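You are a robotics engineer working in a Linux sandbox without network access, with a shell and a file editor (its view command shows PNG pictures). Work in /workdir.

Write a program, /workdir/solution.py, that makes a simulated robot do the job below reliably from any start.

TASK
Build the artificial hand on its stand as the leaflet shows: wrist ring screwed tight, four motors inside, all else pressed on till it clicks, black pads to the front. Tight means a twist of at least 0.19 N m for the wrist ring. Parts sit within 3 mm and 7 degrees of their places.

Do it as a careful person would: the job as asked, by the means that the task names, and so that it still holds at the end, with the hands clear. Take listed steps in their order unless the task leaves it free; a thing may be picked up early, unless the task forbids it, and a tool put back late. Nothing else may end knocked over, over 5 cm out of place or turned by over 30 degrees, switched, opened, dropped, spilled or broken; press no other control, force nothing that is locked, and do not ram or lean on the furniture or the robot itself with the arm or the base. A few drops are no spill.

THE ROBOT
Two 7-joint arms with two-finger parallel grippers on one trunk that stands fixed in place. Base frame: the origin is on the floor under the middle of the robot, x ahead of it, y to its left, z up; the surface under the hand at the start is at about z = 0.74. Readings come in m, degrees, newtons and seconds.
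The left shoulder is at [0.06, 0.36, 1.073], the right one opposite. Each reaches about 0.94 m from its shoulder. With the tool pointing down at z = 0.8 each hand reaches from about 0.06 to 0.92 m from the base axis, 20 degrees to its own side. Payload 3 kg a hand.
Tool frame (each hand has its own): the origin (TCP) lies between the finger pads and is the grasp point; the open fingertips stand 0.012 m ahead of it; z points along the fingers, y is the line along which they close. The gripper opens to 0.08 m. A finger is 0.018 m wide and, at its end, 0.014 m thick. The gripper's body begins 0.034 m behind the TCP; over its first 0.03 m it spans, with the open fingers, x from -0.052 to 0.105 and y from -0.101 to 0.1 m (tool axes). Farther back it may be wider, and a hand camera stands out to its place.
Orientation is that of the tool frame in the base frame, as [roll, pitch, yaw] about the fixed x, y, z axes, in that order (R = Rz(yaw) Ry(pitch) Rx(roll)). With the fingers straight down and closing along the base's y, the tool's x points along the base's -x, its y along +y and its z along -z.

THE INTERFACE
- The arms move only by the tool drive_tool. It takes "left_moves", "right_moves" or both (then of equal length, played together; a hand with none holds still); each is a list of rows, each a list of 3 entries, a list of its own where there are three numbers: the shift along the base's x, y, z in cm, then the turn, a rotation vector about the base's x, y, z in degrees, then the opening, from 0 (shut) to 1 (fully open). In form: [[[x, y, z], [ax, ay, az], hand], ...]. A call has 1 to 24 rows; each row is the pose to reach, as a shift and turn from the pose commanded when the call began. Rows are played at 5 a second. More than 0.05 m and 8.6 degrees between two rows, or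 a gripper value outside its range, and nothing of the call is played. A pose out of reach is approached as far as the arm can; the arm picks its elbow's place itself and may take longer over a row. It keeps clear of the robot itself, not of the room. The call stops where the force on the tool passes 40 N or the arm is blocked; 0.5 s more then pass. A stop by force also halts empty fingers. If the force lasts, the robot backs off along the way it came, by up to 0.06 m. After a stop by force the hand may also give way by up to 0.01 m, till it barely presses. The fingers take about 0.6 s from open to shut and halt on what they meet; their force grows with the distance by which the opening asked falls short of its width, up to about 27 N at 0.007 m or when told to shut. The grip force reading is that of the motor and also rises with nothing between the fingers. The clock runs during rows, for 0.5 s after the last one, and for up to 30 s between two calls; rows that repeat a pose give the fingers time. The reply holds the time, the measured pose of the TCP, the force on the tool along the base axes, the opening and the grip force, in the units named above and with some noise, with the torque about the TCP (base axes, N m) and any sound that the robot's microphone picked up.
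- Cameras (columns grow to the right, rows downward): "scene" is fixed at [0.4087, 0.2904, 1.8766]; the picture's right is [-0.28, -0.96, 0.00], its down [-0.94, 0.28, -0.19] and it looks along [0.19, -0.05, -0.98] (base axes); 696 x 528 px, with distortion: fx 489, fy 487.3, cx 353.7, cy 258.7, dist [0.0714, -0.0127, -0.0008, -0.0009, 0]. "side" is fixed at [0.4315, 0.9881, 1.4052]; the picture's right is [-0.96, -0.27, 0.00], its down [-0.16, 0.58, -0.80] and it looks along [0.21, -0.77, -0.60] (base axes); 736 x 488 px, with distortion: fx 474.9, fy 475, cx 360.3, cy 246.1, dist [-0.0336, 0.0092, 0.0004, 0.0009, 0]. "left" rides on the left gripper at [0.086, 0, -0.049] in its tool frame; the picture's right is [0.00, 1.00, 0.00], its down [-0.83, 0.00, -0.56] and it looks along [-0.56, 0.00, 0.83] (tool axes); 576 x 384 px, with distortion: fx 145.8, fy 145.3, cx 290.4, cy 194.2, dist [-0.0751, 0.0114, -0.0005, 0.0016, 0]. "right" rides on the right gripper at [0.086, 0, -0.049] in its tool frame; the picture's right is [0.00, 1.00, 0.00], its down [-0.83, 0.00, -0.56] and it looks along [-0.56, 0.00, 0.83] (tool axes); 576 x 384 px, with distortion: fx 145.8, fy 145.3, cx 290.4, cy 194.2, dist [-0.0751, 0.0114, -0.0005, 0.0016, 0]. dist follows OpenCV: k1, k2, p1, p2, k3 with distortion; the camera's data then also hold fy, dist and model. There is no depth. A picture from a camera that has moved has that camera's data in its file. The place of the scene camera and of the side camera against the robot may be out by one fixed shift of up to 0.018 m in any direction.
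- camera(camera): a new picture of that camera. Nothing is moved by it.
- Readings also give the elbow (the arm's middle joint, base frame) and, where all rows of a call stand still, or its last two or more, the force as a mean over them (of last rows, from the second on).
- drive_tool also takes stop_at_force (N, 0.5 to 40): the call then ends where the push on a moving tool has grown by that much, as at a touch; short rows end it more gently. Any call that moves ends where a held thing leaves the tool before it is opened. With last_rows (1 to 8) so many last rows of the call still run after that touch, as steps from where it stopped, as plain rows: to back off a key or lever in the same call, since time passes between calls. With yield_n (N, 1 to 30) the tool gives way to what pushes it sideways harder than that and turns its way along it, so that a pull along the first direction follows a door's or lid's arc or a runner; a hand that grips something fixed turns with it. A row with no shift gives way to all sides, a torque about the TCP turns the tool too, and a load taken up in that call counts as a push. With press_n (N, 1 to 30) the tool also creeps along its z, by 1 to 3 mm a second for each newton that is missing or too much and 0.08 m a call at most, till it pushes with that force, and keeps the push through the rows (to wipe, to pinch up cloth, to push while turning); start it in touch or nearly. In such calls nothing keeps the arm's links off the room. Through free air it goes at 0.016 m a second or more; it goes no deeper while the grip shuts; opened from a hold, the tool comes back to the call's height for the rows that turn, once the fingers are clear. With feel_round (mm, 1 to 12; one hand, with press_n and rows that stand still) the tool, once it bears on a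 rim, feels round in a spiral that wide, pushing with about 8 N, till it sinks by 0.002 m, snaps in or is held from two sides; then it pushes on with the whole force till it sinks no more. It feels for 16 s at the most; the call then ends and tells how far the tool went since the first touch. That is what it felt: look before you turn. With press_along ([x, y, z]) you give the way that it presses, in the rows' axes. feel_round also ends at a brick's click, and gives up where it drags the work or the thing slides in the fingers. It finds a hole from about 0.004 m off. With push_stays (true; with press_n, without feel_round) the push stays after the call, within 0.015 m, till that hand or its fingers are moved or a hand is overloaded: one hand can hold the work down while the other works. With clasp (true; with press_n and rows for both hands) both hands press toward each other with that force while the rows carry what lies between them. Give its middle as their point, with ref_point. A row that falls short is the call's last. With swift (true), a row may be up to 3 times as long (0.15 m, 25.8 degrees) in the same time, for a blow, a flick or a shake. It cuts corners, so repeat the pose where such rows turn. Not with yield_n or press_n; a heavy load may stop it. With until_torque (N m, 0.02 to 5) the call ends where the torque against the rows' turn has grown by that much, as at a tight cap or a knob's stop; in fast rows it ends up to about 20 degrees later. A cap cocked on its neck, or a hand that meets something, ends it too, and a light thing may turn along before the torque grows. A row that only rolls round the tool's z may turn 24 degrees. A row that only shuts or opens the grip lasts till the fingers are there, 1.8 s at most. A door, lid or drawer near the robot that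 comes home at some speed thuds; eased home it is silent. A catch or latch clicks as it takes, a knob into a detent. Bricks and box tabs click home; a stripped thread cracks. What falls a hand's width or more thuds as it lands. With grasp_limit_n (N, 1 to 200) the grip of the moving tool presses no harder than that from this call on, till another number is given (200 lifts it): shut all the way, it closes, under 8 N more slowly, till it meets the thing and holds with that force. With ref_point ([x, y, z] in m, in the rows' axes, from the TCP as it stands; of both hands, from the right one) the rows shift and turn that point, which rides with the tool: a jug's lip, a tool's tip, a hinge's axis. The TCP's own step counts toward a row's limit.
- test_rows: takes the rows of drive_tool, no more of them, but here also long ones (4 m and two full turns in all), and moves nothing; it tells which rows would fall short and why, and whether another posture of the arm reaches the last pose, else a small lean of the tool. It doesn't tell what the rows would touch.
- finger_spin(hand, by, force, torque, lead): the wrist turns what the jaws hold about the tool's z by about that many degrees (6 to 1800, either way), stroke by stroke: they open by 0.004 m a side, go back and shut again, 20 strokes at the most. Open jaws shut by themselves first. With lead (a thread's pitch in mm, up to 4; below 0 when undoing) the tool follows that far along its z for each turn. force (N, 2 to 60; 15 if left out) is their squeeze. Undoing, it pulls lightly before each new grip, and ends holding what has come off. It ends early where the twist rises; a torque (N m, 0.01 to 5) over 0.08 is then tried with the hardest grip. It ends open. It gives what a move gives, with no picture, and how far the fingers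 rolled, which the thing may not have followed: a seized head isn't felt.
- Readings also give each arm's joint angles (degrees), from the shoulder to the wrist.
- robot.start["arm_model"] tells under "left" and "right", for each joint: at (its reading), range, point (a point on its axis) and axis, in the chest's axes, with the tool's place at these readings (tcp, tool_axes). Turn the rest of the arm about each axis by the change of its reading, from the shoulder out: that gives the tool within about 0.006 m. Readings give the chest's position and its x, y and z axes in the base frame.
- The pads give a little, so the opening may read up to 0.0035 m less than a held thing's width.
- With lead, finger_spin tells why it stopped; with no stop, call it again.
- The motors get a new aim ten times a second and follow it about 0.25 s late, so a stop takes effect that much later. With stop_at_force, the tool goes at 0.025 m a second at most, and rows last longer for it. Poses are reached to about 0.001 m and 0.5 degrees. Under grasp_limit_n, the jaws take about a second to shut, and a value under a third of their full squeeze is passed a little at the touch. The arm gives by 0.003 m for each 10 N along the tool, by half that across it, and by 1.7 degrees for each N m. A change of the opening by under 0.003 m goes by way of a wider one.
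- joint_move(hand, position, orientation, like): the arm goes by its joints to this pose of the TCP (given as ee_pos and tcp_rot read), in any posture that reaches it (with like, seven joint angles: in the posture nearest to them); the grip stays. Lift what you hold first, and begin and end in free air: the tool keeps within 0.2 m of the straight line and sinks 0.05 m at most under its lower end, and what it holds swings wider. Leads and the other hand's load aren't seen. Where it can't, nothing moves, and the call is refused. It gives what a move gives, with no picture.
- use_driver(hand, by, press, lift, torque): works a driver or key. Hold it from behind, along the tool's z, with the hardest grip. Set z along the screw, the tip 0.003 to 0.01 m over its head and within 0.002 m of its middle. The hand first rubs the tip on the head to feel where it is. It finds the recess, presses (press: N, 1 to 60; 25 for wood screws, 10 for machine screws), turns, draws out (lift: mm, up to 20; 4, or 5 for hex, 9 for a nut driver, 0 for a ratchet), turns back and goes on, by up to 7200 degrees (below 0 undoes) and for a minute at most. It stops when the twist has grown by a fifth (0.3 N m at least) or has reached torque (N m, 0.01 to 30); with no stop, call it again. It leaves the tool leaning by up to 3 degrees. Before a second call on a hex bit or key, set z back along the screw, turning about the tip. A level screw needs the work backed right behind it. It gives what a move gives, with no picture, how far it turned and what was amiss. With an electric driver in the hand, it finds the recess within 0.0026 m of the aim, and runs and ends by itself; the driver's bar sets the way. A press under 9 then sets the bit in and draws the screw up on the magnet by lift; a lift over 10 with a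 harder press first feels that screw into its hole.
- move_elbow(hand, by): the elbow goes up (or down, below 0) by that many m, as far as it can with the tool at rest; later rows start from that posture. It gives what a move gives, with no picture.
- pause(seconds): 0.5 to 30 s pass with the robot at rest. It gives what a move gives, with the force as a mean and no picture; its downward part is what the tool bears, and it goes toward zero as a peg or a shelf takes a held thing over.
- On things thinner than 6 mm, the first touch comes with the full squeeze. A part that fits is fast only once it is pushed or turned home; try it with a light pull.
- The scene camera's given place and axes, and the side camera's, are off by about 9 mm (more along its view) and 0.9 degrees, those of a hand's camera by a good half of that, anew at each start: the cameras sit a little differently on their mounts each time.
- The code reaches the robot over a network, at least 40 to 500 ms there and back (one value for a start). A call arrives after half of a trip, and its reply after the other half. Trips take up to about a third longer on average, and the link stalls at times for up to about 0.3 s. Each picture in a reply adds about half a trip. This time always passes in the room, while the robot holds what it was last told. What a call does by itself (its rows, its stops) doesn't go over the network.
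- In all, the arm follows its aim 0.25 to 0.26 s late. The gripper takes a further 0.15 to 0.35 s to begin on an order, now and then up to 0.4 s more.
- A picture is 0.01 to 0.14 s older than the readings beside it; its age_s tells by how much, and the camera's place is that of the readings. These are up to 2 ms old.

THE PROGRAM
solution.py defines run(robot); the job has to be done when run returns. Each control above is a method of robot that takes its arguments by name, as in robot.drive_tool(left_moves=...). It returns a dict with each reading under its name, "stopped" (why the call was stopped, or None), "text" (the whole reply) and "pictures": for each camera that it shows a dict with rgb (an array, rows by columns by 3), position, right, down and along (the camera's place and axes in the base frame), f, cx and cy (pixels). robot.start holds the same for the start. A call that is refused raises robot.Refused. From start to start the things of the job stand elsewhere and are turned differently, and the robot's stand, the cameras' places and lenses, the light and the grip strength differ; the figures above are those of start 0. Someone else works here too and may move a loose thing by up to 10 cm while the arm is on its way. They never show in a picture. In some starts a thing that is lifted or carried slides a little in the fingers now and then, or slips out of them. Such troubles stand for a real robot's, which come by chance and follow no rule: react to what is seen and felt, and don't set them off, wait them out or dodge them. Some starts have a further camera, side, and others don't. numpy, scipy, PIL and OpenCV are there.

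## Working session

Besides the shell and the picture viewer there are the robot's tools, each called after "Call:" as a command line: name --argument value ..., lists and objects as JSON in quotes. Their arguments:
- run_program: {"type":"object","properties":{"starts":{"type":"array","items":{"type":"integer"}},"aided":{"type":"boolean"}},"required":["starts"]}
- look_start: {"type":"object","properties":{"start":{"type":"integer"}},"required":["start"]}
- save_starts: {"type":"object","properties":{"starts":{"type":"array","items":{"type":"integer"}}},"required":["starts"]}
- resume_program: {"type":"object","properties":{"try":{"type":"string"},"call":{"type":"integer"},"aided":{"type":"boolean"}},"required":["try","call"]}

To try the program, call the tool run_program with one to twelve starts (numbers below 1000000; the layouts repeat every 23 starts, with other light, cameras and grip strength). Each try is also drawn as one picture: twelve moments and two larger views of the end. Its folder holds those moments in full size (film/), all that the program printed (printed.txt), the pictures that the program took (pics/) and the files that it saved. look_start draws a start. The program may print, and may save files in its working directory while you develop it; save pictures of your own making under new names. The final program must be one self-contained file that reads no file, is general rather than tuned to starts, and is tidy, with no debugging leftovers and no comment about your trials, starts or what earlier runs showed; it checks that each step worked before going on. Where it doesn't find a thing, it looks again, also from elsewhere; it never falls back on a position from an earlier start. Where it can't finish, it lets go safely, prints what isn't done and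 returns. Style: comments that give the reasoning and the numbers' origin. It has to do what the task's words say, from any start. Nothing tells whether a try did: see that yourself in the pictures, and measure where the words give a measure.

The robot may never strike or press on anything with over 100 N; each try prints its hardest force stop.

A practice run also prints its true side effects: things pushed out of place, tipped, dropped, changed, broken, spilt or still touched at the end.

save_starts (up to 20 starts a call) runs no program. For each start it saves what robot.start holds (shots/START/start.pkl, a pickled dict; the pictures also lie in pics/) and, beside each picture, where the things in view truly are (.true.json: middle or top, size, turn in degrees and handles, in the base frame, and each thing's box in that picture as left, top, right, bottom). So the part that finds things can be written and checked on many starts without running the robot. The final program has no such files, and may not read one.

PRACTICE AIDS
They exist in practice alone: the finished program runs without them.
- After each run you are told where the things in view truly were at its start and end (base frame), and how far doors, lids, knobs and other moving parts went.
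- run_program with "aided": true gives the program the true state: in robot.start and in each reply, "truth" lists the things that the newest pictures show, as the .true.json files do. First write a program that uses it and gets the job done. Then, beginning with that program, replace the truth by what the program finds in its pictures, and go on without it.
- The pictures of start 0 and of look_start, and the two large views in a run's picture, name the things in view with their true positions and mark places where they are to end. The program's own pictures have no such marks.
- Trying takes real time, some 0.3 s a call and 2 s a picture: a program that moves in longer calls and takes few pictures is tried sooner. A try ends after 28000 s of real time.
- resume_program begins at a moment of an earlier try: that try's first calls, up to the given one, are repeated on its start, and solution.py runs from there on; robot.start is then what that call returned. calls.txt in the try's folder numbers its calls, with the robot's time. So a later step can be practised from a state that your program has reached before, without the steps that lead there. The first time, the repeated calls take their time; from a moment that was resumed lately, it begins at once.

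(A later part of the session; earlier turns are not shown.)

```bash
cd /workdir; ls; ls src dev; wc -l src/*; ls runs | tail -12
```

```text
dev
pics
runs
shots
solution.py
solution_v5_final.py
src
src_v1
src_v2
src_v3
src_v4
src_v5
start0
v
dev:
T53.pkl
__pycache__
bench.py
build.py
cache
cache_old
cal.pkl
cal.py
calls.py
col.pkl
cont.py
data.py
det.log
det.py
det2.log
det2.py
det2_old.log
dropper.py
drops.py
e.py
e1.py
ed.py
elbowtest.py
ex.py
fail.pkl
fails.txt
fit2.py
fitall.py
fitshape.py
geo.py
held.pkl
held.py
k1.log
k2.log
k3.log
k4.log
kA.log
kB.log
kin.py
lib.py
load.py
models.py
mon.log
rec.py
replay.py
res_state.py
resume.py
rows.py
run.py
sheet.py
show.py
slides.py
slips.log
sol.py
survey.py
t.py
t1.py
t2.py
t3.py
t4.py
tr.sh
turns.py
x0left.npy
x0right.npy
x3left.npy
x3right.npy

src:
00_head.py
10_geometry.py
20_arm.py
30_shapes.py
40_views.py
45_kinds.py
50_finding.py
55_scene.py
60_planning.py
70_job.py
    16 src/00_head.py
   114 src/10_geometry.py
   175 src/20_arm.py
   183 src/30_shapes.py
   261 src/40_views.py
   153 src/45_kinds.py
   381 src/50_finding.py
   154 src/55_scene.py
   466 src/60_planning.py
   565 src/70_job.py
  2468 total
033_start51
033_start53
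034_start48
035_start49
036_start53
037_start51
038_start49
039_start55
039_start56
039_start59
039_start63
039_start64
```

```bash
cd /workdir/dev; cat tr.sh; ./tr.sh 039_start63 | cut -c1-220 | tail -70
```

```text
#!/bin/bash
sed -e 's/ose now lies on the row.s line, as far along as the tool got/TOUCH/; s/the left tool went since the first touch/went/; s/the right tool went since the first touch/went/; s/; the commanded pose is now the measured one//; s/stop_at_force/sf/; s/ None//g; s/ \[\]//g; s/      \. drive//; s/est-true/E/g; s/  */ /g' /workdir/runs/$1*/trace.txt | cut -c1-200
 316 820.9 touch - home [ 0.6 0.5 22. ] home [809.3 191.8 886.7]
 317 826.9 {'press_n': 5, 'feel_round': 4} pos [810.1 190.9 886.4] F [0.3, -0.3, 0.4] [0.18, -0.06, 2.59] w 11.0 d from two sides [('went', [0.0001, -0.0013, -0.022])]
 318 828.5 {'press_n': 4} pos [810.2 190.9 886.3] F [-0.9, -0.6, 3.4] [-0.92, 0.06, 3.45] w 11.0 
 320 831.3 let go E [-0.5 -0.3 0. ] yaw -37.9 tilt 0.0/0
 320 831.3 MOVE l knuckle bar [0.652 0.149 0.758] z0 pick -169/5 o12 put -90/5 o12 tcp[ 1. -1. 18.] w32 c1.2 -> [0.81 0.16 0.871]
 322 835.9 confirm moved [ 0.1 0.3 -0. 0. -0. -0.1] E [ 0. -0.2 0.4] yaw 0.4 tilt 0.0/0
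 324 840.1 {'sf': 4} pos [650.5 148.8 757.7] F [-0.5, -0.2, -0.9] w 45.0 
 327 843.4 held moved [-0.2 0.1 0.1 -0.1 -0.1 0.2] E [-0.4 -0.1 -0. ] yaw 0.3 tilt 0.0/0 | plan E [-0.6 -0. -0.1] yaw 0.1 tilt 0.1/0
 327 843.4 picked w 32.6
 329 850.2 DROP knuckle bar at [0.808 0.159 0.916]
 329 850.2 !! travel the knuckle bar slipped out
 329 850.2 !! lower_onto the knuckle bar slipped out
 329 850.2 !! press_on the knuckle bar slipped out
 331 856.8 {} pos [690.8 149.1 878.9] F [0.9, -0.1, -0.2] [-0.49, -0.12, -0.12] w 79.7 thud, thud
 338 871.1 search found missing ['knuckle bar']
 347 893.7 search found missing ['knuckle bar']
 356 921.1 . joint {'hand': 'left'} pos [ 579.7 520.2 1059.8] F [-0.8, -0.2, 0.5] w 79.7 
 356 921.1 parked left [ 44. 31. -17. 113. 14. 38. 58.] [-15. 12. -1. 102. -5. 85. -14.]
 358 926.3 search found missing ['knuckle bar']
 365 947.3 . joint {'hand': 'right'} pos [ 579.6 -520.2 1059.5] F [0.6, 0.0, 0.4] w 80.0 
 365 947.3 parked right [ 48. 65. -16. 72. -1. 12. 26.] [-15. 12. -1. 102. -5. 85. -14.]
 371 960.3 search found missing ['knuckle bar']
 373 972.9 . joint {'hand': 'left'} pos [ 580.3 519.9 1060.4] F [0.7, -0.2, 0.3] w 79.7 
 373 972.9 parked left [ 39. 51. -19. 102. 39. -4. -9.] [-16. 12. 0. 102. -6. 85. -14.]
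 394 1011.7 . joint {'hand': 'right'} pos [ 580.2 -520.4 1060.2] F [-0.1, 0.3, 0.6] w 80.0 
 394 1011.7 parked right [ 1. 58. 36. 73. -50. 43. -139.] [-16. 12. 0. 102. -5. 85. -14.]
 423 1063.0 . joint {'hand': 'left'} pos [ 580.3 520.2 1059.8] F [-0.6, 0.3, 0.1] w 79.7 
 423 1063.0 parked left [ -11. 44. 38. 86. -42. 42. -148.] [-18. 12. 3. 102. -6. 85. -14.]
 425 1067.2 search found missing ['knuckle bar']
 426 1082.5 parked left [ -4. 44. 17. 84. -20. 57. -70.] [-16. 12. 2. 102. -5. 86. -13.]
 447 1120.9 . joint {'hand': 'right'} pos [ 580.2 -519.9 1059.9] F [-0.7, -0.1, 0.1] w 80.0 
 447 1120.9 parked right [ -8. 53. 36. 84. -50. 38. -142.] [-16. 12. 1. 102. -5. 85. -14.]
 475 1168.7 search found missing ['knuckle bar']
 475 1168.7 MOVE l knuckle bar [0.808 0.16 0.891] z0 pick -90/0 o12 put -90/0 o12 tcp[-0. -1. 16.] w32 c0.8 -> [0.81 0.16 0.871]
 477 1182.5 moved: [('knuckle bar', array([0.817, 0.148, 0.891]))]
 477 1182.5 !! confirm the knuckle bar is not where it was
 477 1182.5 !! pick the knuckle bar is not where it was
 486 1197.4 search found missing ['knuckle bar']
 495 1219.6 search found missing ['knuckle bar']
 504 1241.9 search found missing ['knuckle bar']
 515 1270.5 . joint {'hand': 'left'} pos [ 579.6 520.6 1060. ] F [0.4, 0.3, -0.3] w 79.9 
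 515 1270.5 parked left [ 37. 51. -19. 104. 25. -5. 4.] [-15. 12. -1. 102. -5. 85. -14.]
 518 1276.9 search found missing ['knuckle bar']
 538 1319.7 parked right [ 7. 55. 26. 74. -39. 40. -143.] [-17. 12. 2. 103. -6. 85. -13.]
 566 1369.2 parked left [ -12. 44. 39. 87. -43. 42. -148.] [-29. 12. 15. 102. -8. 85. -12.]
 568 1373.4 search found missing ['knuckle bar']
 570 1390.6 . joint {'hand': 'left'} pos [ 580.1 519.8 1059.9] F [-0.3, -0.1, 0.0] w 79.9 
 570 1390.6 parked left [-12. 46. 28. 83. -30. 59. -65.] [-18. 12. 3. 102. -6. 86. -14.]
 591 1429.5 . joint {'hand': 'right'} pos [ 580.3 -519.9 1060.5] F [0.0, 0.1, 0.6] w 80.0 
 591 1429.5 parked right [ -9. 53. 37. 84. -51. 38. -142.] [-19. 12. 4. 102. -6. 85. -13.]
 619 1477.5 search found missing ['knuckle bar']
 619 1477.5 MOVE l knuckle bar [0.808 0.16 0.891] z0 pick 90/10 o12 put 90/10 o12 tcp[-2. -1. 18.] w32 c2.3 -> [0.81 0.16 0.871]
 622 1496.5 !! confirm the knuckle bar is not where it was
 622 1496.5 !! pick the knuckle bar is not where it was
 632 1516.9 search found missing ['knuckle bar']
 641 1539.2 search found missing ['knuckle bar']
 650 1560.5 search found missing ['knuckle bar']
 661 1588.8 . joint {'hand': 'left'} pos [ 580.2 520. 1060.2] F [0.5, 0.5, -0.4] w 80.0 
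 661 1588.8 parked left [ 38. 51. -19. 103. 27. -4. 2.] [-16. 12. 0. 102. -5. 85. -14.]
 664 1595.2 search found missing ['knuckle bar']
 664 1595.2 !! next_move none is to be found
 664 1595.2 !! next_move none is to be found
 664 1595.2 !! next_move none is to be found
 664 1595.2 !! next_move none is to be found
 664 1595.2 !! next_move none is to be found
 664 1595.2 !! next_move none is to be found
 664 1595.2 !! next_move none is to be found
 664 1595.2 !! next_move none is to be found
 664 1595.2 !! next_move none is to be found
 665 1604.9 parked right [ 10. 73. 28. 56. 7. 37. -70.] [-16. 11. 1. 103. -5. 85. -14.]
```

```bash
cd /workdir/src; sed -n 1,300p 70_job.py
```

```text
# ------------------------------------------------------------------------------------------
# Looking and moving
# ------------------------------------------------------------------------------------------

# Tool poses (x, y, heading, tilt) from which the hand cameras see every place within reach from
# several sides: a near row and a far row looking away from the robot, and a row looking back.
SURVEY = {
    'right': [(0.60, -0.31, -20, 0), (0.60, -0.13, 20, 0), (0.60, 0.05, -20, 0), (0.70, 0.02, -85, -10),
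              (0.74, -0.13, -25, 5), (0.74, -0.31, 25, 5),
              (0.76, -0.31, 100, -10), (0.79, -0.26, 160, -20), (0.79, -0.06, 190, -20)],
    'left': [(0.60, 0.62, 20, 0), (0.60, 0.44, -20, 0), (0.60, 0.26, 20, 0), (0.60, 0.10, -20, 0), (0.72, 0.03, 60, -5),
             (0.74, 0.13, 10, 5), (0.74, 0.28, -25, 5), (0.74, 0.44, 25, 5), (0.74, 0.62, -25, 5), (0.76, 0.62, -130, -15),
             (0.79, 0.44, -175, -20), (0.79, 0.26, -160, -20), (0.79, 0.08, -190, -20), (0.77, 0.22, -90, -5)]}
SURVEY_HEIGHT = TABLE + 0.135  # the fingertips pass 48 mm over the tallest part
TOUCH = 3  # N; the force reading is noisy by about half a newton


class Worker:
    """Moves the arms about, one at a time, and keeps the scene up to date."""

    def __init__(self, robot):
        self.link = Link(robot)
        self.arms = [Arm(self.link, side) for side in ('left', 'right')]
        self.cameras = {arm: Camera(arm) for arm in self.arms}
        self.scene = Scene()
        self.planner = Planner(self.scene, self.arms)
        self.out = list(self.arms)  # the arms that aren't parked
        self.move = None  # the move whose part is in the hand
        self.lost = []  # where parts were last known to be before they went missing
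        self.aim = None  # the arm and the tool pose that are to blame if something goes wrong now

    def check(self, reply=None):
        """Raises Trouble if the part is no longer in the hand, or if a call was cut short."""
        move = self.move
        if move and move.arm.width < max(move.width - 6 * MM, move.width / 2):
            # The slip is felt most of a second late, in which the hand goes on by up to 0.12 m.
            way = (move.arm.pose - move.thing.pose)[:2, 3]
            self.lost.append(np.r_[move.arm.pose[:2, 3] - unit(way) * min(np.linalg.norm(way), 0.12), TABLE + 0.02])
            self.scene.suspected += [Thing(move.thing.kind, raised(move.goal, height)) for height in (0, 0.008, 0.018)]
            self.move = self.aim = None
            raise Trouble(f'the {move.thing.kind.name} slipped out')
        if reply and reply['stopped']:
            raise Trouble(reply['stopped'])

    def travel(self, arm, tool, hover, opening=0):
        """Brings a hand to `hover` above a tool pose."""
        goal = raised(tool, hover)
        for other in list(self.out):
            if other is not arm or arm.wound and not self.move:
                self.park(other)
        self.out, self.planner.working = [arm], arm
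        # After a long way the arm may be 2 mm off. Where that is too much it stops higher up, and feels its way down.
        points = np.vstack([BODY, finger_points(arm.width), self.load()] if self.move else [BODY, finger_points(opening)])
        spare = max(self.planner.room().lift(goal, points, 5) + 3 * MM, 0)
        above = raised(goal, spare)
        self.follow(arm, above, opening, 2, hover + spare)
        if spare:
            self.check(arm.play(np.concatenate([[above], blend(above, goal, step=0.005)]), stop_at_force=TOUCH + 1))
        if distance(arm.pose, goal) > 10 * MM or angle_between(arm.pose, goal) > 4:
            raise Trouble(f'the {arm.side} arm fell short')

    def load(self):
        """Points of the part in the hand, in the tool frame."""
        return self.move and carry(self.move.held, self.move.thing.shape.wire(5 * MM))

    def follow(self, arm, goal, opening, settle=0, drop=0):
        up, onward = self.planner.airspace().route(arm, goal, opening, self.load(), drop)
        if len(up) and opening != arm.opening:  # the fingers may still be among the parts
            self.check(arm.play(up[:-1]))
            up = up[:0]
        arm.opening = opening
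        reply = arm.play(np.concatenate([up, onward]), settle)
        self.check()
        if reply['stopped']:
            self.scene.suspected.append(Thing(UNKNOWN, shift(*arm.pose[:3, 3])))
            raise Trouble(reply['stopped'])

    def park(self, arm):
        """High over the table's near corner, out of the other arm's way. Joints that are wound up are unwound."""
        goal = tool_pose((0.58, np.sign(arm.shoulder[1]) * 0.52, TABLE + 0.32), 0, -20)
        try:
            self.follow(arm, goal, arm.opening)
        except Trouble as trouble:  # a move by joints doesn't see the room, so it must start from high up and near by
            print(f'Taking the {arm.side} arm back another way: {trouble}')
            for place in (np.r_[arm.pose[:2, 3], goal[2, 3]], np.r_[goal[0, 3], arm.pose[1, 3], goal[2, 3]]):
                self.check(arm.go(frame(arm.pose[:3, :3], place), 0.025))
            if arm.pose[2, 3] < goal[2, 3] - 0.05:
                raise
        if arm.wound or distance(arm.pose, goal) > 0.02 or abs(arm.joints[2]) > np.radians(15):
            self.check(self.link.call(
                'joint_move', hand=arm.side, like=np.degrees(arm.solve(goal[None])[0][0]).tolist(), position=goal[:3, 3].tolist(),
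                orientation=Rotation.from_matrix(goal[:3, :3]).as_euler('xyz', degrees=True).tolist()))
        self.out.remove(arm)

    def pictures(self, viewpoints):
        views = []
        for arm, tool in viewpoints:
            try:
                self.travel(arm, raised(tool, self.planner.airspace().shortfall(tool)), 0, WIDEST)
                views.append(self.cameras[arm].shoot())
            except Trouble as trouble:
                print(f'A picture is left out: {trouble}')
        return views

    def survey(self, aside=0):
        return self.pictures((arm, tool_pose((x, y + aside, SURVEY_HEIGHT), *turn))
                             for arm in self.arms[::-1] for x, y, *turn in SURVEY[arm.side])

    def look_at(self, point, count, back=0.1, height=0.08):
        return self.pictures(self.planner.viewpoints(point, count, back, height))

    def notice(self, views):
        self.lost += [thing.middle for thing in self.scene.drop_moved(views)]

    def take_stock(self):
        """Finds the stand and all the parts, and takes a closer look at the stand."""
        cameras = list(self.cameras.values())
        for aside in (0, 0.04, -0.04):
            try:
                views = self.survey(aside)
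                self.scene.take_stock(cameras, views)
            except Trouble as trouble:
                print(f'Looking again: {trouble}')
            if self.scene.of_kind('stand'):
                break
        else:
            raise Trouble('the stand was not found')
        self.notice(views)
        stand, = self.scene.of_kind('stand')
        close = self.look_at(stand.middle, 4, 0.14, 0.07)
        stand.views += close
        self.scene.face_stand(stand)
        self.scene.calibrate(cameras)
        self.notice(close)
        self.scene.search(close)  # from low down, what stands on its plate shows against the table
        self.find_lost()
        self.find_missing()
        return stand

    def find_lost(self):
        """Looks for missing parts near where they were lost."""
        while self.lost:
            spot = self.lost.pop()
            looks = [(spot, 4, 0.1, 0.13), (spot, 4, 0.2, 0.13)]
            for palm in self.scene.of_kind('palm'):
                if palm.built and np.linalg.norm((spot - palm.middle)[:2]) < 0.16:
                    # The part may lie on top of the hand, or on the stand's plate, which only shows from low down.
                    x, y, top = *palm.pose[:2, 3], max(thing.top for thing in self.scene.things if thing.built)
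                    looks = [looks[0], (np.array([x, y, top]), 4, 0.13, 0.1), looks[1], (np.array([x, y, TABLE + 0.02]), 5, 0.15, 0.03)]
            for look in looks:
                if self.scene.missing():
                    self.search(self.look_at(*look))
        self.inspect()

    def find_missing(self):
        """Looks for them everywhere."""
        for aside in (0.04, -0.04):
            if self.scene.missing():
                self.search(self.survey(aside))
        self.find_lost()

    def search(self, views):
        self.notice(views)
        self.scene.search(views)

    def inspect(self):
        """Whatever could be taken for something else, or be turned another way, is found anew from close by."""
        count = 0
        while len(doubtful := [thing for thing in self.scene.loose if thing.doubtful]) > count:
            count = len(doubtful)
            doubtful.sort(key=lambda thing: thing.middle[1])
            views = [view for thing in doubtful for view in self.look_at(thing.middle, 3, 0.09, 0.06)]
            self.scene.things = [thing for thing in self.scene.things if thing not in doubtful]
            self.scene.search(views + list({id(view): view for thing in doubtful for view in thing.views}.values()))
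        for thing in self.scene.things:
            thing.doubtful = False


# ------------------------------------------------------------------------------------------
# Handling the parts
# ------------------------------------------------------------------------------------------

STRAIGHT_DOWN = [0, 0, -1]


class Builder(Worker):
    def pick(self, move):
        """Takes the part up, unless a close look shows it so far off that the move must be planned anew."""
        arm, thing, planned, skewed = move.arm, move.thing, move.pick, any(move.skew)
        entry = self.planner.entry(thing, planned, move.pick_opening)
        hover = max(thing.top + 0.024 - (planned @ entry)[2, 3], 0.025)  # the fingertips' corners reach 15 mm past the TCP
        self.aim = arm, planned
        self.travel(arm, planned @ entry, hover, move.pick_opening)
        self.confirm(thing, self.cameras[arm].shoot())
        if distance(planned, move.pick) > 3 * MM or angle_between(planned, move.pick) > 6:
            return False
        arm.go(raised(move.pick @ entry, hover - 0.008))
        if not arm.go(move.pick @ entry, 0.005, stop_at_force=TOUCH + 1)['stopped'] and entry is BACK:
            arm.go(move.pick, 0.005, stop_at_force=TOUCH + 1)
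        gripped = arm.pose[2, 3] < move.pick[2, 3] + 3 * MM
        x, _, z = (inverse(arm.pose) @ move.pick)[:3, 3]  # the arm's own error; along y the fingers centre the part
        if gripped:
            arm.set_fingers(0)
            if skewed:  # the part swings into line once its foot is off the table
                arm.go(raised(arm.pose, 8 * MM), 0.004)
            gripped = abs(arm.width - move.width) < (6 if skewed else 4) * MM
            if skewed and not gripped:
                arm.go(move.pick, 0.004, stop_at_force=TOUCH)
        if not gripped:
            arm.set_fingers(move.pick_opening)
            self.withdraw(arm, entry, hover)
            self.lose(thing)
            raise Trouble(f'the fingers did not close on the {thing.kind.name} as meant')
        move.held = move.gripped = shift(x, 0, z) @ move.held
        self.scene.things.remove(thing)
        self.move = move
        if not move.threaded:
            self.check(arm.go(raised(arm.pose, 0.026), 0.013))  # clear of a rack's pegs
            self.regard_held()
        return True

    def withdraw(self, arm, entry, rise):
        if entry is BACK:
            arm.go(arm.pose @ BACK, 0.015)
        arm.go(raised(arm.pose, rise), 0.015)

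    def shove(self, shove):
        arm, thing = shove.arm, shove.thing
        entry, hover = shift(*shove.out) @ shove.start, max(thing.top + 0.03 - shove.start[2, 3], 0.03)
        self.aim = arm, shove.start
        self.travel(arm, entry, hover, shove.opening)
        arm.go(raised(entry, -4 * MM * shove.rolling), 0.004, stop_at_force=TOUCH)
        down = arm.pose[2, 3] < entry[2, 3] + 3 * MM
        if down and shove.rolling:
            arm.go(raised(shove.end, (arm.pose - shove.start)[2, 3]), 0.002, press_n=2, press_along=STRAIGHT_DOWN)
        elif down and shove.out.any() and arm.go(shove.start, 0.004, stop_at_force=TOUCH)['stopped']:
            arm.go(entry, 0.01)
        elif down:
            arm.go(shove.end, 0.004, stop_at_force=TOUCH + 1)  # the parts weigh little: more means that it is stuck
            arm.go(shift(*0.008 * unit((shove.start - shove.end)[:3, 3])) @ arm.pose)
            arm.go(shift(*shove.out) @ arm.pose, 0.01)
        arm.go(raised(arm.pose, hover), 0.02)
        self.planner.failures.append(self.aim)
        self.lose(thing)

    def lose(self, thing):
        if thing in self.scene.things:
            self.scene.things.remove(thing)
            self.lost.append(thing.middle)

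    def confirm(self, thing, view):
        """Checks in a close picture that a part is still where it was and faces that way, and corrects its pose."""
        item, = self.scene.evidence([view], thing)
        if item.gain(thing.kind, thing.pose[None])[1, 0] < 20:  # pixels; a neighbour hides it, so the fingers must tell
            return
        steps = itertools.product(*[np.arange(-12, 13, 3) * MM] * 2, [0], [0], [0], np.radians([-15, 0, 15]))
        poses = np.array([moved_about(thing.pose, thing.middle, np.array(step)) for step in steps])
        poses = [thing.pose, *poses[np.argsort(-item.gain(thing.kind, poses, 2)[0])[:5]], *look_alikes(thing, thing.kind)]
        pose, support = refit(item, thing.kind, poses, self.scene.others(thing), reaches=(4, 3, 2, 2),
                              spread=(3, 3, 0, 0, 0, 6))
        before, thing.pose = thing.pose, min(pose @ thing.kind.twins, key=lambda twin: angle_between(twin, thing.pose))
        self.notice([view])
        mistaken = any(other.built and overlap(thing, other) for other in self.scene.of_kind(thing.kind.name))
        if support < 0.25 or mistaken or angle_between(before, thing.pose) > 45 or thing not in self.scene.things:
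            self.lose(thing)
            raise Trouble(f'the {thing.kind.name} is not where it was')

    def regard_held(self):
        """Finds how far the part has slid between the pads.

        One picture can't tell a slide down from one sideways, so it is taken to have followed its weight.
        """
        move = self.move
        item, = self.scene.evidence([self.cameras[move.arm].shoot()])
        self.check()
        tool = item.view.tool
        slides = np.array([0, -6, -3, 3, 6, 9, 12, 15, 18])[:, None] * MM * unit(tool[2, :3] * [-1, 0, -1])
        pose, _ = refit(item, move.thing.kind, tool @ frame(place=slides) @ move.gripped, self.scene.things,
                        axes=tool[:3, :3], spread=(0.3, 0.5, 0.7, 0.3, 0.3, 0.3), reaches=(3, 2, 2))
        move.thing.pose, move.held = pose, inverse(tool) @ pose

    def has_room(self, move):
        """Whether the hand can still bring the part to its goal as it holds it now."""
        room = self.planner.room()
        costs, openings = room.rate(move.put[None], np.array([move.width]), np.array([move.span]))
        return np.isfinite(costs + room.reach_costs(move.arm, move.put[None]))[0]

    def let_go(self, rise):
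        """Opens, rises clear and enters the part in the scene at its goal."""
        move, self.move = self.move, None
        move.thing.pose, move.thing.views = move.goal, []
        self.scene.things.append(move.thing)
        move.arm.set_fingers(move.put_opening)
        self.withdraw(move.arm, self.planner.entry(move.thing, move.put, move.put_opening), rise)

    def set_down(self):
        move = self.move
        arm = move.arm
        self.planner.shunned.append(move.goal[:3, 3])
        self.travel(arm, move.put, 0.025)
```

```bash
cd /workdir/src; sed -n 301,565p 70_job.py
```

```text
        self.regard_held()
        self.check(arm.go(raised(move.put, 0.012)))
        arm.go(raised(move.put, -6 * MM), 0.003, stop_at_force=TOUCH - 1)
        self.check()
        arm.go(raised(arm.pose, max(arm.push - 1, 0) * 0.3 * MM))  # the arm gives 0.3 mm for each newton
        self.let_go(max(move.thing.shape.radius, 0.03))
        self.planner.shunned.pop()
        move.thing.cleared = move.cost < NO_WAY_ON
        if lay_flat(move.thing.kind, move.goal)[1] > 1 or any(move.skew):  # it may have dropped anyhow
            self.lose(move.thing)

    def lower_onto(self, step):
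        """Brings the part over its place and down till it touches. Returns the tool's pose once it is home."""
        move = self.move
        arm, planned = move.arm, move.goal @ inverse(move.gripped)
        self.aim = arm, planned
        self.travel(arm, move.put, step.depth + 0.011)
        self.regard_held()
        if (distance(move.put, planned) > 3 * MM or angle_between(move.put, planned) > 4) and not self.has_room(move):
            raise Trouble(f'the {step.kind.name} has shifted too far in the fingers')
        home = move.put
        for height in (step.depth + 0.004, -1 * MM):  # the second leg starts with the arm's error taken out
            arm.go(raised(home, height), 0.004, stop_at_force=TOUCH)
            self.check()
        return home

    def press(self, force, **options):
        self.move.arm.stay(4, press_n=force, press_along=STRAIGHT_DOWN, **options)
        self.check()

    def back_off(self, step, home):
        arm = self.move.arm
        self.check(arm.go(raised(arm.pose, home[2, 3] + step.depth + 0.008 - arm.pose[2, 3]), 0.008))

    def press_on(self, step):
        """Puts the part in the hand into its place; all but the motors click in there, at about 8 N."""
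        def clicked():
            return latches and 'snap' in self.link.sounds[heard:]

        arm, latches, heard = self.move.arm, step.kind.latches, len(self.link.sounds)
        for _ in range(2):
            home = self.lower_onto(step)
            touched = (arm.pose - home)[2, 3]
            if not clicked() and touched > 4 * MM:
                self.press(5, feel_round=4)
            if not clicked() and 5 * MM < (arm.pose - home)[2, 3] < touched - 3 * MM:
                # Feeling round has tipped it between the pads, and it has gone in aslant. Back over the place it stands straight.
                self.check(arm.go(raised(home, (arm.pose - home)[2, 3]), 0.001))
                self.press(5)
            seated = arm.pose[2, 3] < home[2, 3] + 5 * MM and np.linalg.norm((arm.pose - home)[:2, 3]) < 6 * MM
            for force in (10, 16, 22) if latches else (4,):
                if seated and not clicked():
                    self.press(force)
            if clicked() or seated and not latches and abs(arm.pose[2, 3] - home[2, 3]) < 4 * MM:
                self.let_go(0.03)
                if clicked() and self.link.sounds[-1] == 'pop':
                    raise Trouble(f'the {step.kind.name} has come loose again')
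                return
            self.back_off(step, home)
        raise Trouble(f'the {step.kind.name} did not go home')

    def screw_on(self, step):
        """Sets the ring on the thread, which begins 15 mm above its place, and spins it tight."""
        move = self.move
        arm = move.arm
        home, stop = move.put if move.threaded else self.lower_onto(step), None
        for options in ({}, {'feel_round': 3}):
            if arm.pose[2, 3] > home[2, 3] + 10 * MM:
                self.press(4, **options)
        if arm.pose[2, 3] < home[2, 3] + 17 * MM:
            stop = self.spin(1, 0.3)  # a good margin over the 0.19 N m that is asked for
            if 'twist' in stop and self.ring_gap() < 2.5 * MM:
                move.put_opening = 0.07
                return self.let_go(0.05)
            self.spin(-1, 0.6)  # it is cocked, or beside the thread: off with it
            arm.set_fingers(0)
        self.back_off(step, home)
        if stop == '':  # it looks the same both ways up, but upside down it turns on and on
            self.put_aside(move.goal)
            move.thing.pose = move.thing.pose @ shift(*2 * RING.middle) @ about('x', 180)
        raise Trouble('the wrist ring did not screw home')

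    def spin(self, way, torque):
        """Turns the ring along its thread of 2 mm pitch. Returns why it stopped."""
        for _ in range(3):  # a call makes three turns, and the thread takes three or four
            stop = self.link.call('finger_spin', hand=self.move.arm.side, by=way * 1500, lead=way * 2, torque=torque, force=15)['stopped']
            if stop:
                return stop
        return ''

    def ring_gap(self):
        """How far above its place a picture shows the ring."""
        move = self.move
        item, = self.scene.evidence([self.cameras[move.arm].shoot()])
        poses = np.array([raised(move.goal, height * MM) for height in range(0, 16, 3)])
        return (refit(item, move.thing.kind, poses, [], spread=(0.3, 0.3, 2, 0.3, 0.3, 0))[0] - move.goal)[2, 3]

    def put_aside(self, place):
        """After trouble: sets the part in the hand down on a free spot."""
        move = self.move
        picks = np.full((len(self.arms), 1, len(move.thing.kind.grips.costs)), np.inf)
        picks[self.arms.index(move.arm), 0, move.grip] = 0
        move.thing.pose = move.arm.pose @ move.held
        other = self.planner.staging(move.thing, place, self.scene.things, picks=(picks, np.zeros(picks.shape[1:])))
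        if other is None:
            raise Trouble(f'there is no place to set the {move.thing.kind.name} down')
        move.goal, move.put_opening, move.cost = other.goal, other.put_opening, other.cost
        self.set_down()


class Job(Builder):
    def __init__(self, robot):
        super().__init__(robot)
        self.steps, self.done = leaflet_steps(range(4)), 0
        self.origin = None  # the palm's frame on the stand
        self.shoves = 0  # made in this step

    def run(self):
        stand = self.take_stock()
        self.origin, self.scene.handled = stand.pose @ PALM_ON_STAND, True
        # Far fingers first: the hand leans towards its shoulder, over the places that are still free.
        shoulder = min((arm.shoulder for arm in self.arms), key=lambda point: np.linalg.norm(point - stand.middle))
        self.steps = leaflet_steps(range(4)[::-1 if (stand.middle - shoulder) @ stand.pose[:3, 0] > 0 else 1])
        for step in self.steps:
            self.carry_out(step)
            self.done += 1

    def carry_out(self, step):
        """Works at a step till it is done. After trouble it clears the hand, looks again and plans anew."""
        place, troubles, searches = self.origin @ step.place, 0, 0
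        self.planner.failures, self.scene.suspected, self.shoves = [], [], 0
        for _ in range(60):
            self.aim = None
            try:
                if self.move:
                    self.put_aside(place)
                self.find_lost()
                if not self.candidates(step) and searches < 2:
                    searches += 1
                    self.find_missing()
                    if not self.candidates(step):  # it may have dropped onto its place; the look before the grip will tell
                        self.scene.things.append(Thing(step.kind, raised(place, 2 * MM)))
                move, final = self.next_move(step, place)
                if isinstance(move, Shove):
                    self.shoves += 1
                    self.shove(move)
                elif self.pick(move):
                    if final:
                        (self.screw_on if step.kind.name == 'wrist ring' else self.press_on)(step)
                        move.thing.built = True
                        return
                    self.set_down()
            except Trouble as trouble:
                print(f'{step.kind.name}: {trouble}')
                self.planner.failures += [self.aim] * bool(self.aim)
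                troubles += 1
                if troubles == 12:
                    break
        raise Trouble(f'the {step.kind.name} could not be fitted')

    def candidates(self, step):
        return [thing for thing in self.scene.loose if thing.kind is step.kind]

    def outlook(self, thing):
        """A part's place, and the things that will stand about when its turn comes; of like parts, the last one's."""
        if thing.kind is self.steps[self.done].kind:
            return self.origin @ self.steps[self.done].place, self.scene.others(thing)
        last = max(k for k, step in enumerate(self.steps) if step.kind is thing.kind)
        coming = [Thing(step.kind, self.origin @ step.place) for step in self.steps[self.done:last]]
        return self.origin @ self.steps[last].place, coming + [other for other in self.scene.things if other not in self.scene.loose]

    def in_the_way(self, thing):
        """Whether a part must be moved now: the spinning fingers would hit it, or the built hand will shut it in."""
        if self.done == 0:
            points = carry(inverse(self.origin) @ thing.pose, thing.kind.skin[0])
            if ((np.linalg.norm(points[:, :2], axis=1) < 0.062) & (points[:, 2] > -0.03)).any():
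                return True
        if not thing.cleared:
            picks = self.planner.picks(thing, Room(self.scene.floor, self.outlook(thing)[1]))[0]
            thing.cleared = (picks.min(1) + thing.kind.grips.costs).min() < 5
        return not thing.cleared

    def next_move(self, step, place):
        """The move to make next, and whether it ends in the step's place."""
        for thing in sorted(self.scene.loose, key=lambda thing: -thing.top):
            if thing.kind is not step.kind and self.in_the_way(thing):
                move = self.staging(thing) or self.unblocking([thing]) or self.skewed_staging(thing) or self.shoving(thing)
                if move:
                    return move, False
                thing.cleared = True
        things = self.candidates(step)
        things = [thing for thing in things if thing.foot > TABLE + 0.03] or things  # one that lies on the hand is in the way
        if not things:
            raise Trouble('none is to be found')
        direct = cheapest(self.planner.direct(thing, place) for thing in things)
        if direct:  # one that has failed twice before is tried from another spot
            tries = sum(arm is direct.arm and distance(tool, direct.pick) < 0.03 for arm, tool in self.planner.failures)
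            move = tries > 1 and cheapest(map(self.staging, things), NO_WAY_ON)
            return (move, False) if move else (direct, True)
        move = (cheapest(map(self.staging, things), NO_WAY_ON) or self.unblocking(things, place)
                or cheapest(map(self.skewed_staging, things), NO_WAY_ON) or cheapest(map(self.shoving, things)))
        if move is None:
            for thing in things:  # it may have been seen wrongly
                self.lose(thing)
            raise Trouble('no way to grip it was found')
        return move, False

    def shoving(self, thing):
        return self.planner.roll(thing) or self.planner.shove(thing, self.outlook(thing)[0]) if self.shoves < 8 else None

    def staging(self, thing, avoided=()):
        return self.planner.staging(thing, *self.outlook(thing), avoided)

    def skewed_staging(self, thing, avoided=()):
        return self.planner.skewed_staging(thing, *self.outlook(thing), avoided)

    def unblocking(self, things, place=None):
        """A move of a neighbour that keeps the hand from some like parts, or from their place."""
        def freedom(*gone):
            """Of the two, fetching and fitting, how many are possible once some neighbours are gone."""
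            fetched = any(np.isfinite(self.planner.picks(thing, self.planner.room(thing, *gone))[0].min()) for thing in things)
            fitted = place is None or np.isfinite(self.planner.fits(things[0].kind, place, self.planner.room(*things, *gone))[0].min())
            return int(fetched) + int(fitted)

        def gap(other):
            return min(np.linalg.norm((other.middle - point)[:2]) for point in points)

        points = [thing.middle for thing in things] + ([] if place is None else [place[:3, 3]])
        near = [other for other in self.scene.loose if other not in things and gap(other) < NEIGHBOURHOOD]
        if freedom(*near) > freedom():
            for other in sorted(near, key=lambda other: (-freedom(other), gap(other))):
                move = self.staging(other, points) or self.skewed_staging(other, points)
                if move:
                    return move
        return None

    def finish(self):
        """Puts down whatever is still in the hand, and takes both hands away."""
        try:
            if self.move:
                self.put_aside(self.origin)
        except Trouble as trouble:
            print(f'Letting go where the part is: {trouble}')
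        try:
            if self.move:
                arm = self.move.arm
                arm.go(raised(arm.pose, TABLE + 0.015 - arm.pose[2, 3]), 0.005, stop_at_force=TOUCH)
                self.let_go(0.05)
            for arm in list(self.out):
                self.park(arm)
        except Trouble as trouble:
            print(f'The hands could not be taken away: {trouble}')


def run(robot):
    job = Job(robot)
    try:
        job.run()
    except Exception as trouble:  # whatever it was, the hands must still let go and clear the table
        print(f'Giving up: {trouble!r}')
    job.finish()
    left = [step.kind.name for step in job.steps[job.done:]]
    print('Not done: ' + ', '.join(left) if left else 'Every part is fitted.')
    if 'pop' in job.link.sounds:
        print('A part was heard to come loose after it had clicked in.')
```

```bash
cd /workdir/dev; ./tr.sh 039_start63 | cut -c1-200 | grep -n -E "DROP|!!|search|MOVE" | head -50; ls /workdir/runs/039_start63/ /workdir/runs/039_start63/film
```

```text
3: 49 86.1 search found [('stand', [0.809, 0.16, 0.777], ''), ('palm', [0.887, 0.186, 0.777], ''), ('knuckle bar', [0.652, 0.149, 0.758], ''), ('wrist ring', [0.822, 0.305, 0.75], '')] missing
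4: 49 86.1 search found [('palm', [0.887, 0.186, 0.777], ''), ('knuckle bar', [0.652, 0.149, 0.758], ''), ('wrist ring', [0.822, 0.305, 0.75], ''), ('battery', [0.844, -0.036, 0.763], '')] missing
5: 57 130.7 search found missing
6: 71 175.2 search found [('finger link', [0.659, 0.627, 0.765], ''), ('finger link', [0.723, 0.662, 0.75], '?')] missing
15: 82 214.4 DROP palm at [0.82 0.197 0.883] [([0.928, 0.168, 0.767], 93.0, 91)]
16: 82 214.4 !! travel the palm slipped out
17: 82 214.4 !! set_down the palm slipped out
18: 91 233.2 search found missing ['palm']
19: 100 260.7 search found missing ['palm']
20: 100 260.7 MOVE l wrist ring [0.822 0.305 0.75 ] z0 pick -49/0 o12 put -60/0 o12 tcp[-0. -0. 16.] w44 c0.7 -> [0.81 0.16 0.776]
36: 166 480.3 search found [('palm', [0.928, 0.168, 0.767], '')] missing
42: 175 515.6 DROP palm at [0.899 0.183 0.825] [([0.906, 0.178, 0.771], 87.0, 99)]
43: 175 515.6 !! travel the palm slipped out
44: 175 515.6 !! set_down the palm slipped out
45: 184 529.3 search found [('palm', [0.907, 0.178, 0.77], '')] missing
62: 216 604.8 MOVE l palm [0.83 0.33 0.777] z0 pick 30/0 o12 put -90/0 o12 tcp[ 0. 9. 45.] w54 c0.9 -> [0.81 0.16 0.796]
75: 232 638.7 MOVE l motor [0.796 0.462 0.759] z0 pick -35/5 o12 put -60/5 o12 tcp[-0. -1. 39.] w12 c2.7 -> [0.81 0.129 0.849]
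87: 248 673.1 MOVE l motor [0.715 0.624 0.757] z0 pick -23/0 o12 put -75/0 o12 tcp[-0. -0. 36.] w12 c2.7 -> [0.81 0.15 0.849]
99: 263 705.1 MOVE l motor [0.791 0.508 0.759] z0 pick -37/0 o12 put -75/0 o12 tcp[-0. -0. 36.] w12 c2.6 -> [0.81 0.171 0.849]
104: 272 722.9 DROP motor at [0.81 0.171 0.918] [([0.786, 0.554, 0.759], -83.0, 0)]
105: 272 722.9 !! travel the motor slipped out
106: 272 722.9 !! lower_onto the motor slipped out
107: 272 722.9 !! press_on the motor slipped out
108: 281 741.6 search found missing ['motor']
109: 290 767.6 search found missing
110: 290 767.6 search found [('motor', [0.81, 0.171, 0.866], '')] missing
111: 290 767.6 MOVE l motor [0.81 0.171 0.866] z0 pick -67/0 o12 put -75/0 o12 tcp[-0. -0. 36.] w12 c2.6 -> [0.81 0.171 0.849]
123: 305 802.0 MOVE l motor [0.785 0.553 0.759] z0 pick -33/0 o12 put -75/0 o12 tcp[-0. -0. 36.] w12 c2.6 -> [0.81 0.192 0.849]
135: 320 831.3 MOVE l knuckle bar [0.652 0.149 0.758] z0 pick -169/5 o12 put -90/5 o12 tcp[ 1. -1. 18.] w32 c1.2 -> [0.81 0.16 0.871]
140: 329 850.2 DROP knuckle bar at [0.808 0.159 0.916]
141: 329 850.2 !! travel the knuckle bar slipped out
142: 329 850.2 !! lower_onto the knuckle bar slipped out
143: 329 850.2 !! press_on the knuckle bar slipped out
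145: 338 871.1 search found missing ['knuckle bar']
146: 347 893.7 search found missing ['knuckle bar']
149: 358 926.3 search found missing ['knuckle bar']
152: 371 960.3 search found missing ['knuckle bar']
159: 425 1067.2 search found missing ['knuckle bar']
163: 475 1168.7 search found missing ['knuckle bar']
164: 475 1168.7 MOVE l knuckle bar [0.808 0.16 0.891] z0 pick -90/0 o12 put -90/0 o12 tcp[-0. -1. 16.] w32 c0.8 -> [0.81 0.16 0.871]
166: 477 1182.5 !! confirm the knuckle bar is not where it was
167: 477 1182.5 !! pick the knuckle bar is not where it was
168: 486 1197.4 search found missing ['knuckle bar']
169: 495 1219.6 search found missing ['knuckle bar']
170: 504 1241.9 search found missing ['knuckle bar']
173: 518 1276.9 search found missing ['knuckle bar']
176: 568 1373.4 search found missing ['knuckle bar']
181: 619 1477.5 search found missing ['knuckle bar']
182: 619 1477.5 MOVE l knuckle bar [0.808 0.16 0.891] z0 pick 90/10 o12 put 90/10 o12 tcp[-2. -1. 18.] w32 c2.3 -> [0.81 0.16 0.871]
183: 622 1496.5 !! confirm the knuckle bar is not where it was
/workdir/runs/039_start63/:
calls.txt
film
film.png
log.pkl
pics
printed.txt
solution.py
states.pkl
trace.txt

/workdir/runs/039_start63/film:
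00_0s.png
01_40s.png
02_79s.png
03_160s.png
04_247s.png
05_408s.png
06_506s.png
07_710s.png
08_986s.png
09_1215s.png
10_1428s.png
11_1605s.png
```

```bash
cd /workdir/dev; cat dropper.py; cat run.py; sed -n 325,335p /workdir/runs/039_start63/calls.txt | cut -c1-250
```

```text
# dev only: lets go of parts in mid-carry, to exercise the recovery
_D={'rng':None,'row':None,'seen':{}}
_P={'palm':0.85,'knuckle bar':0.6,'wrist ring':0.4,'battery':0.5,'thumb link':0.5,'thumb tip':0.5,'motor':0.25,'finger link':0.25,'fingertip':0.25}
_follow=Worker.follow
def _dropping(s,arm,goal,opening,settle=0,drop=0):
    if _D['rng'] is None: _D['rng']=np.random.default_rng(int(s.link.robot.start['pictures']['left']['rgb'].sum()))
    m=s.move; rng=_D['rng']
    if m and id(m.thing) not in _D['seen'] and (m.thing.kind.name,s.done) not in _D['seen']:
        _D['seen'][m.thing.kind.name,s.done]=1
        if rng.random()<_P[m.thing.kind.name]:
            poses=np.concatenate(s.planner.airspace().route(arm,goal,opening,carry(m.held,m.thing.shape.wire(5*MM))))
            i=int(rng.integers(0,len(poses)+1)); poses=np.concatenate([poses]+[poses[-1:]]*6)[:i+6]
            if len(poses)>22: arm.play(poses[:-22]); poses=poses[-22:]; i=16
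            rows=arm.rows(poses)
            for r in rows[max(i-1,0):i+3]: r[2]=min((m.width+0.014)/WIDEST,1)
            s.link.call('drive_tool',**{arm.side+'_moves':rows}); arm.stay()
            tr('DROP',m.thing.kind.name,'at',poses[i][:3,3].round(3),[(t['centre'],t['yaw'],t['tilt']) for t in sorted(_S['truth'],key=lambda t:np.linalg.norm(t['centre']-poses[i][:3,3])) if _TN.get(t['name'],t['name'])==m.thing.kind.name and t['centre'][2]<0.8][:1])
            return s.check()
    _follow(s,arm,goal,opening,settle,drop)
Worker.follow=_dropping
"loading a full run"
from data import *
def states(path):
    out=[]
    with open(path+'/states.pkl','rb') as f:
        while True:
            try: out.append(pickle.load(f))
            except (EOFError,pickle.UnpicklingError): return out
class Run:
    def __init__(s,tag):
        s.path=sorted(glob.glob(f'/workdir/runs/{tag}*'))[0]; s.L=L=log(s.path); s.S=states(s.path)
        R=Replay(L); s.link=link=Link(R); s.arms={h:Arm(link,h) for h in('left','right')}; s.cams={h:Camera(a) for h,a in s.arms.items()}; s.V={}
        for i,(n,k,r) in enumerate(L):
            if 'left_ee_pos' in r: link.readings=r
            if n=='camera' and k['camera'] in s.cams: R.i=i; s.V[i]=s.cams[k['camera']].shoot()
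        if s.S:
            for c,e,col in zip(s.cams.values(),s.S[0]['err'],s.S[0]['col']): c.error=e; c.table_colour=col
    def scene(s,n):
        c=[x for x in s.S if x['n']<=n][-1]; sc=Scene(); sc.things=[Thing(Kind('leaflet',Shape([('any',c['leaf'][0])]),rests=np.eye(4)[None]),c['leaf'][1])]
        for name,P,b in c['things']: t=Thing(KINDS[name],P); t.built=b; sc.things.append(t)
        sc.beyond,sc.top,sc.floor=s.S[0]['maps']; return sc
    def tool(s,i,h):
        r=s.L[i][2]; return frame(Rotation.from_euler('xyz', r[h+'_tcp_rot'], degrees=True).as_matrix(), r[h+'_ee_pos'])
    def crop(s,i,scale=4,box=(236,170,346,300)):
        im=s.V[i].rgb[box[1]:box[3],box[0]:box[2]]; im=cv2.resize(im,None,fx=scale,fy=scale,interpolation=cv2.INTER_CUBIC); im=np.clip(255*(im/255.)**0.7,0,255).astype(np.uint8)
        cv2.putText(im,str(i),(2,14),0,0.5,(255,255,0),1); return im
325 842.0 s drive_tool
326 843.4 s drive_tool
327 843.7 s camera
328 849.2 s drive_tool
329 850.2 s drive_tool
330 851.6 s drive_tool
331 856.8 s drive_tool
332 857.1 s camera
333 861.7 s drive_tool
334 862.0 s camera
335 866.6 s drive_tool
```

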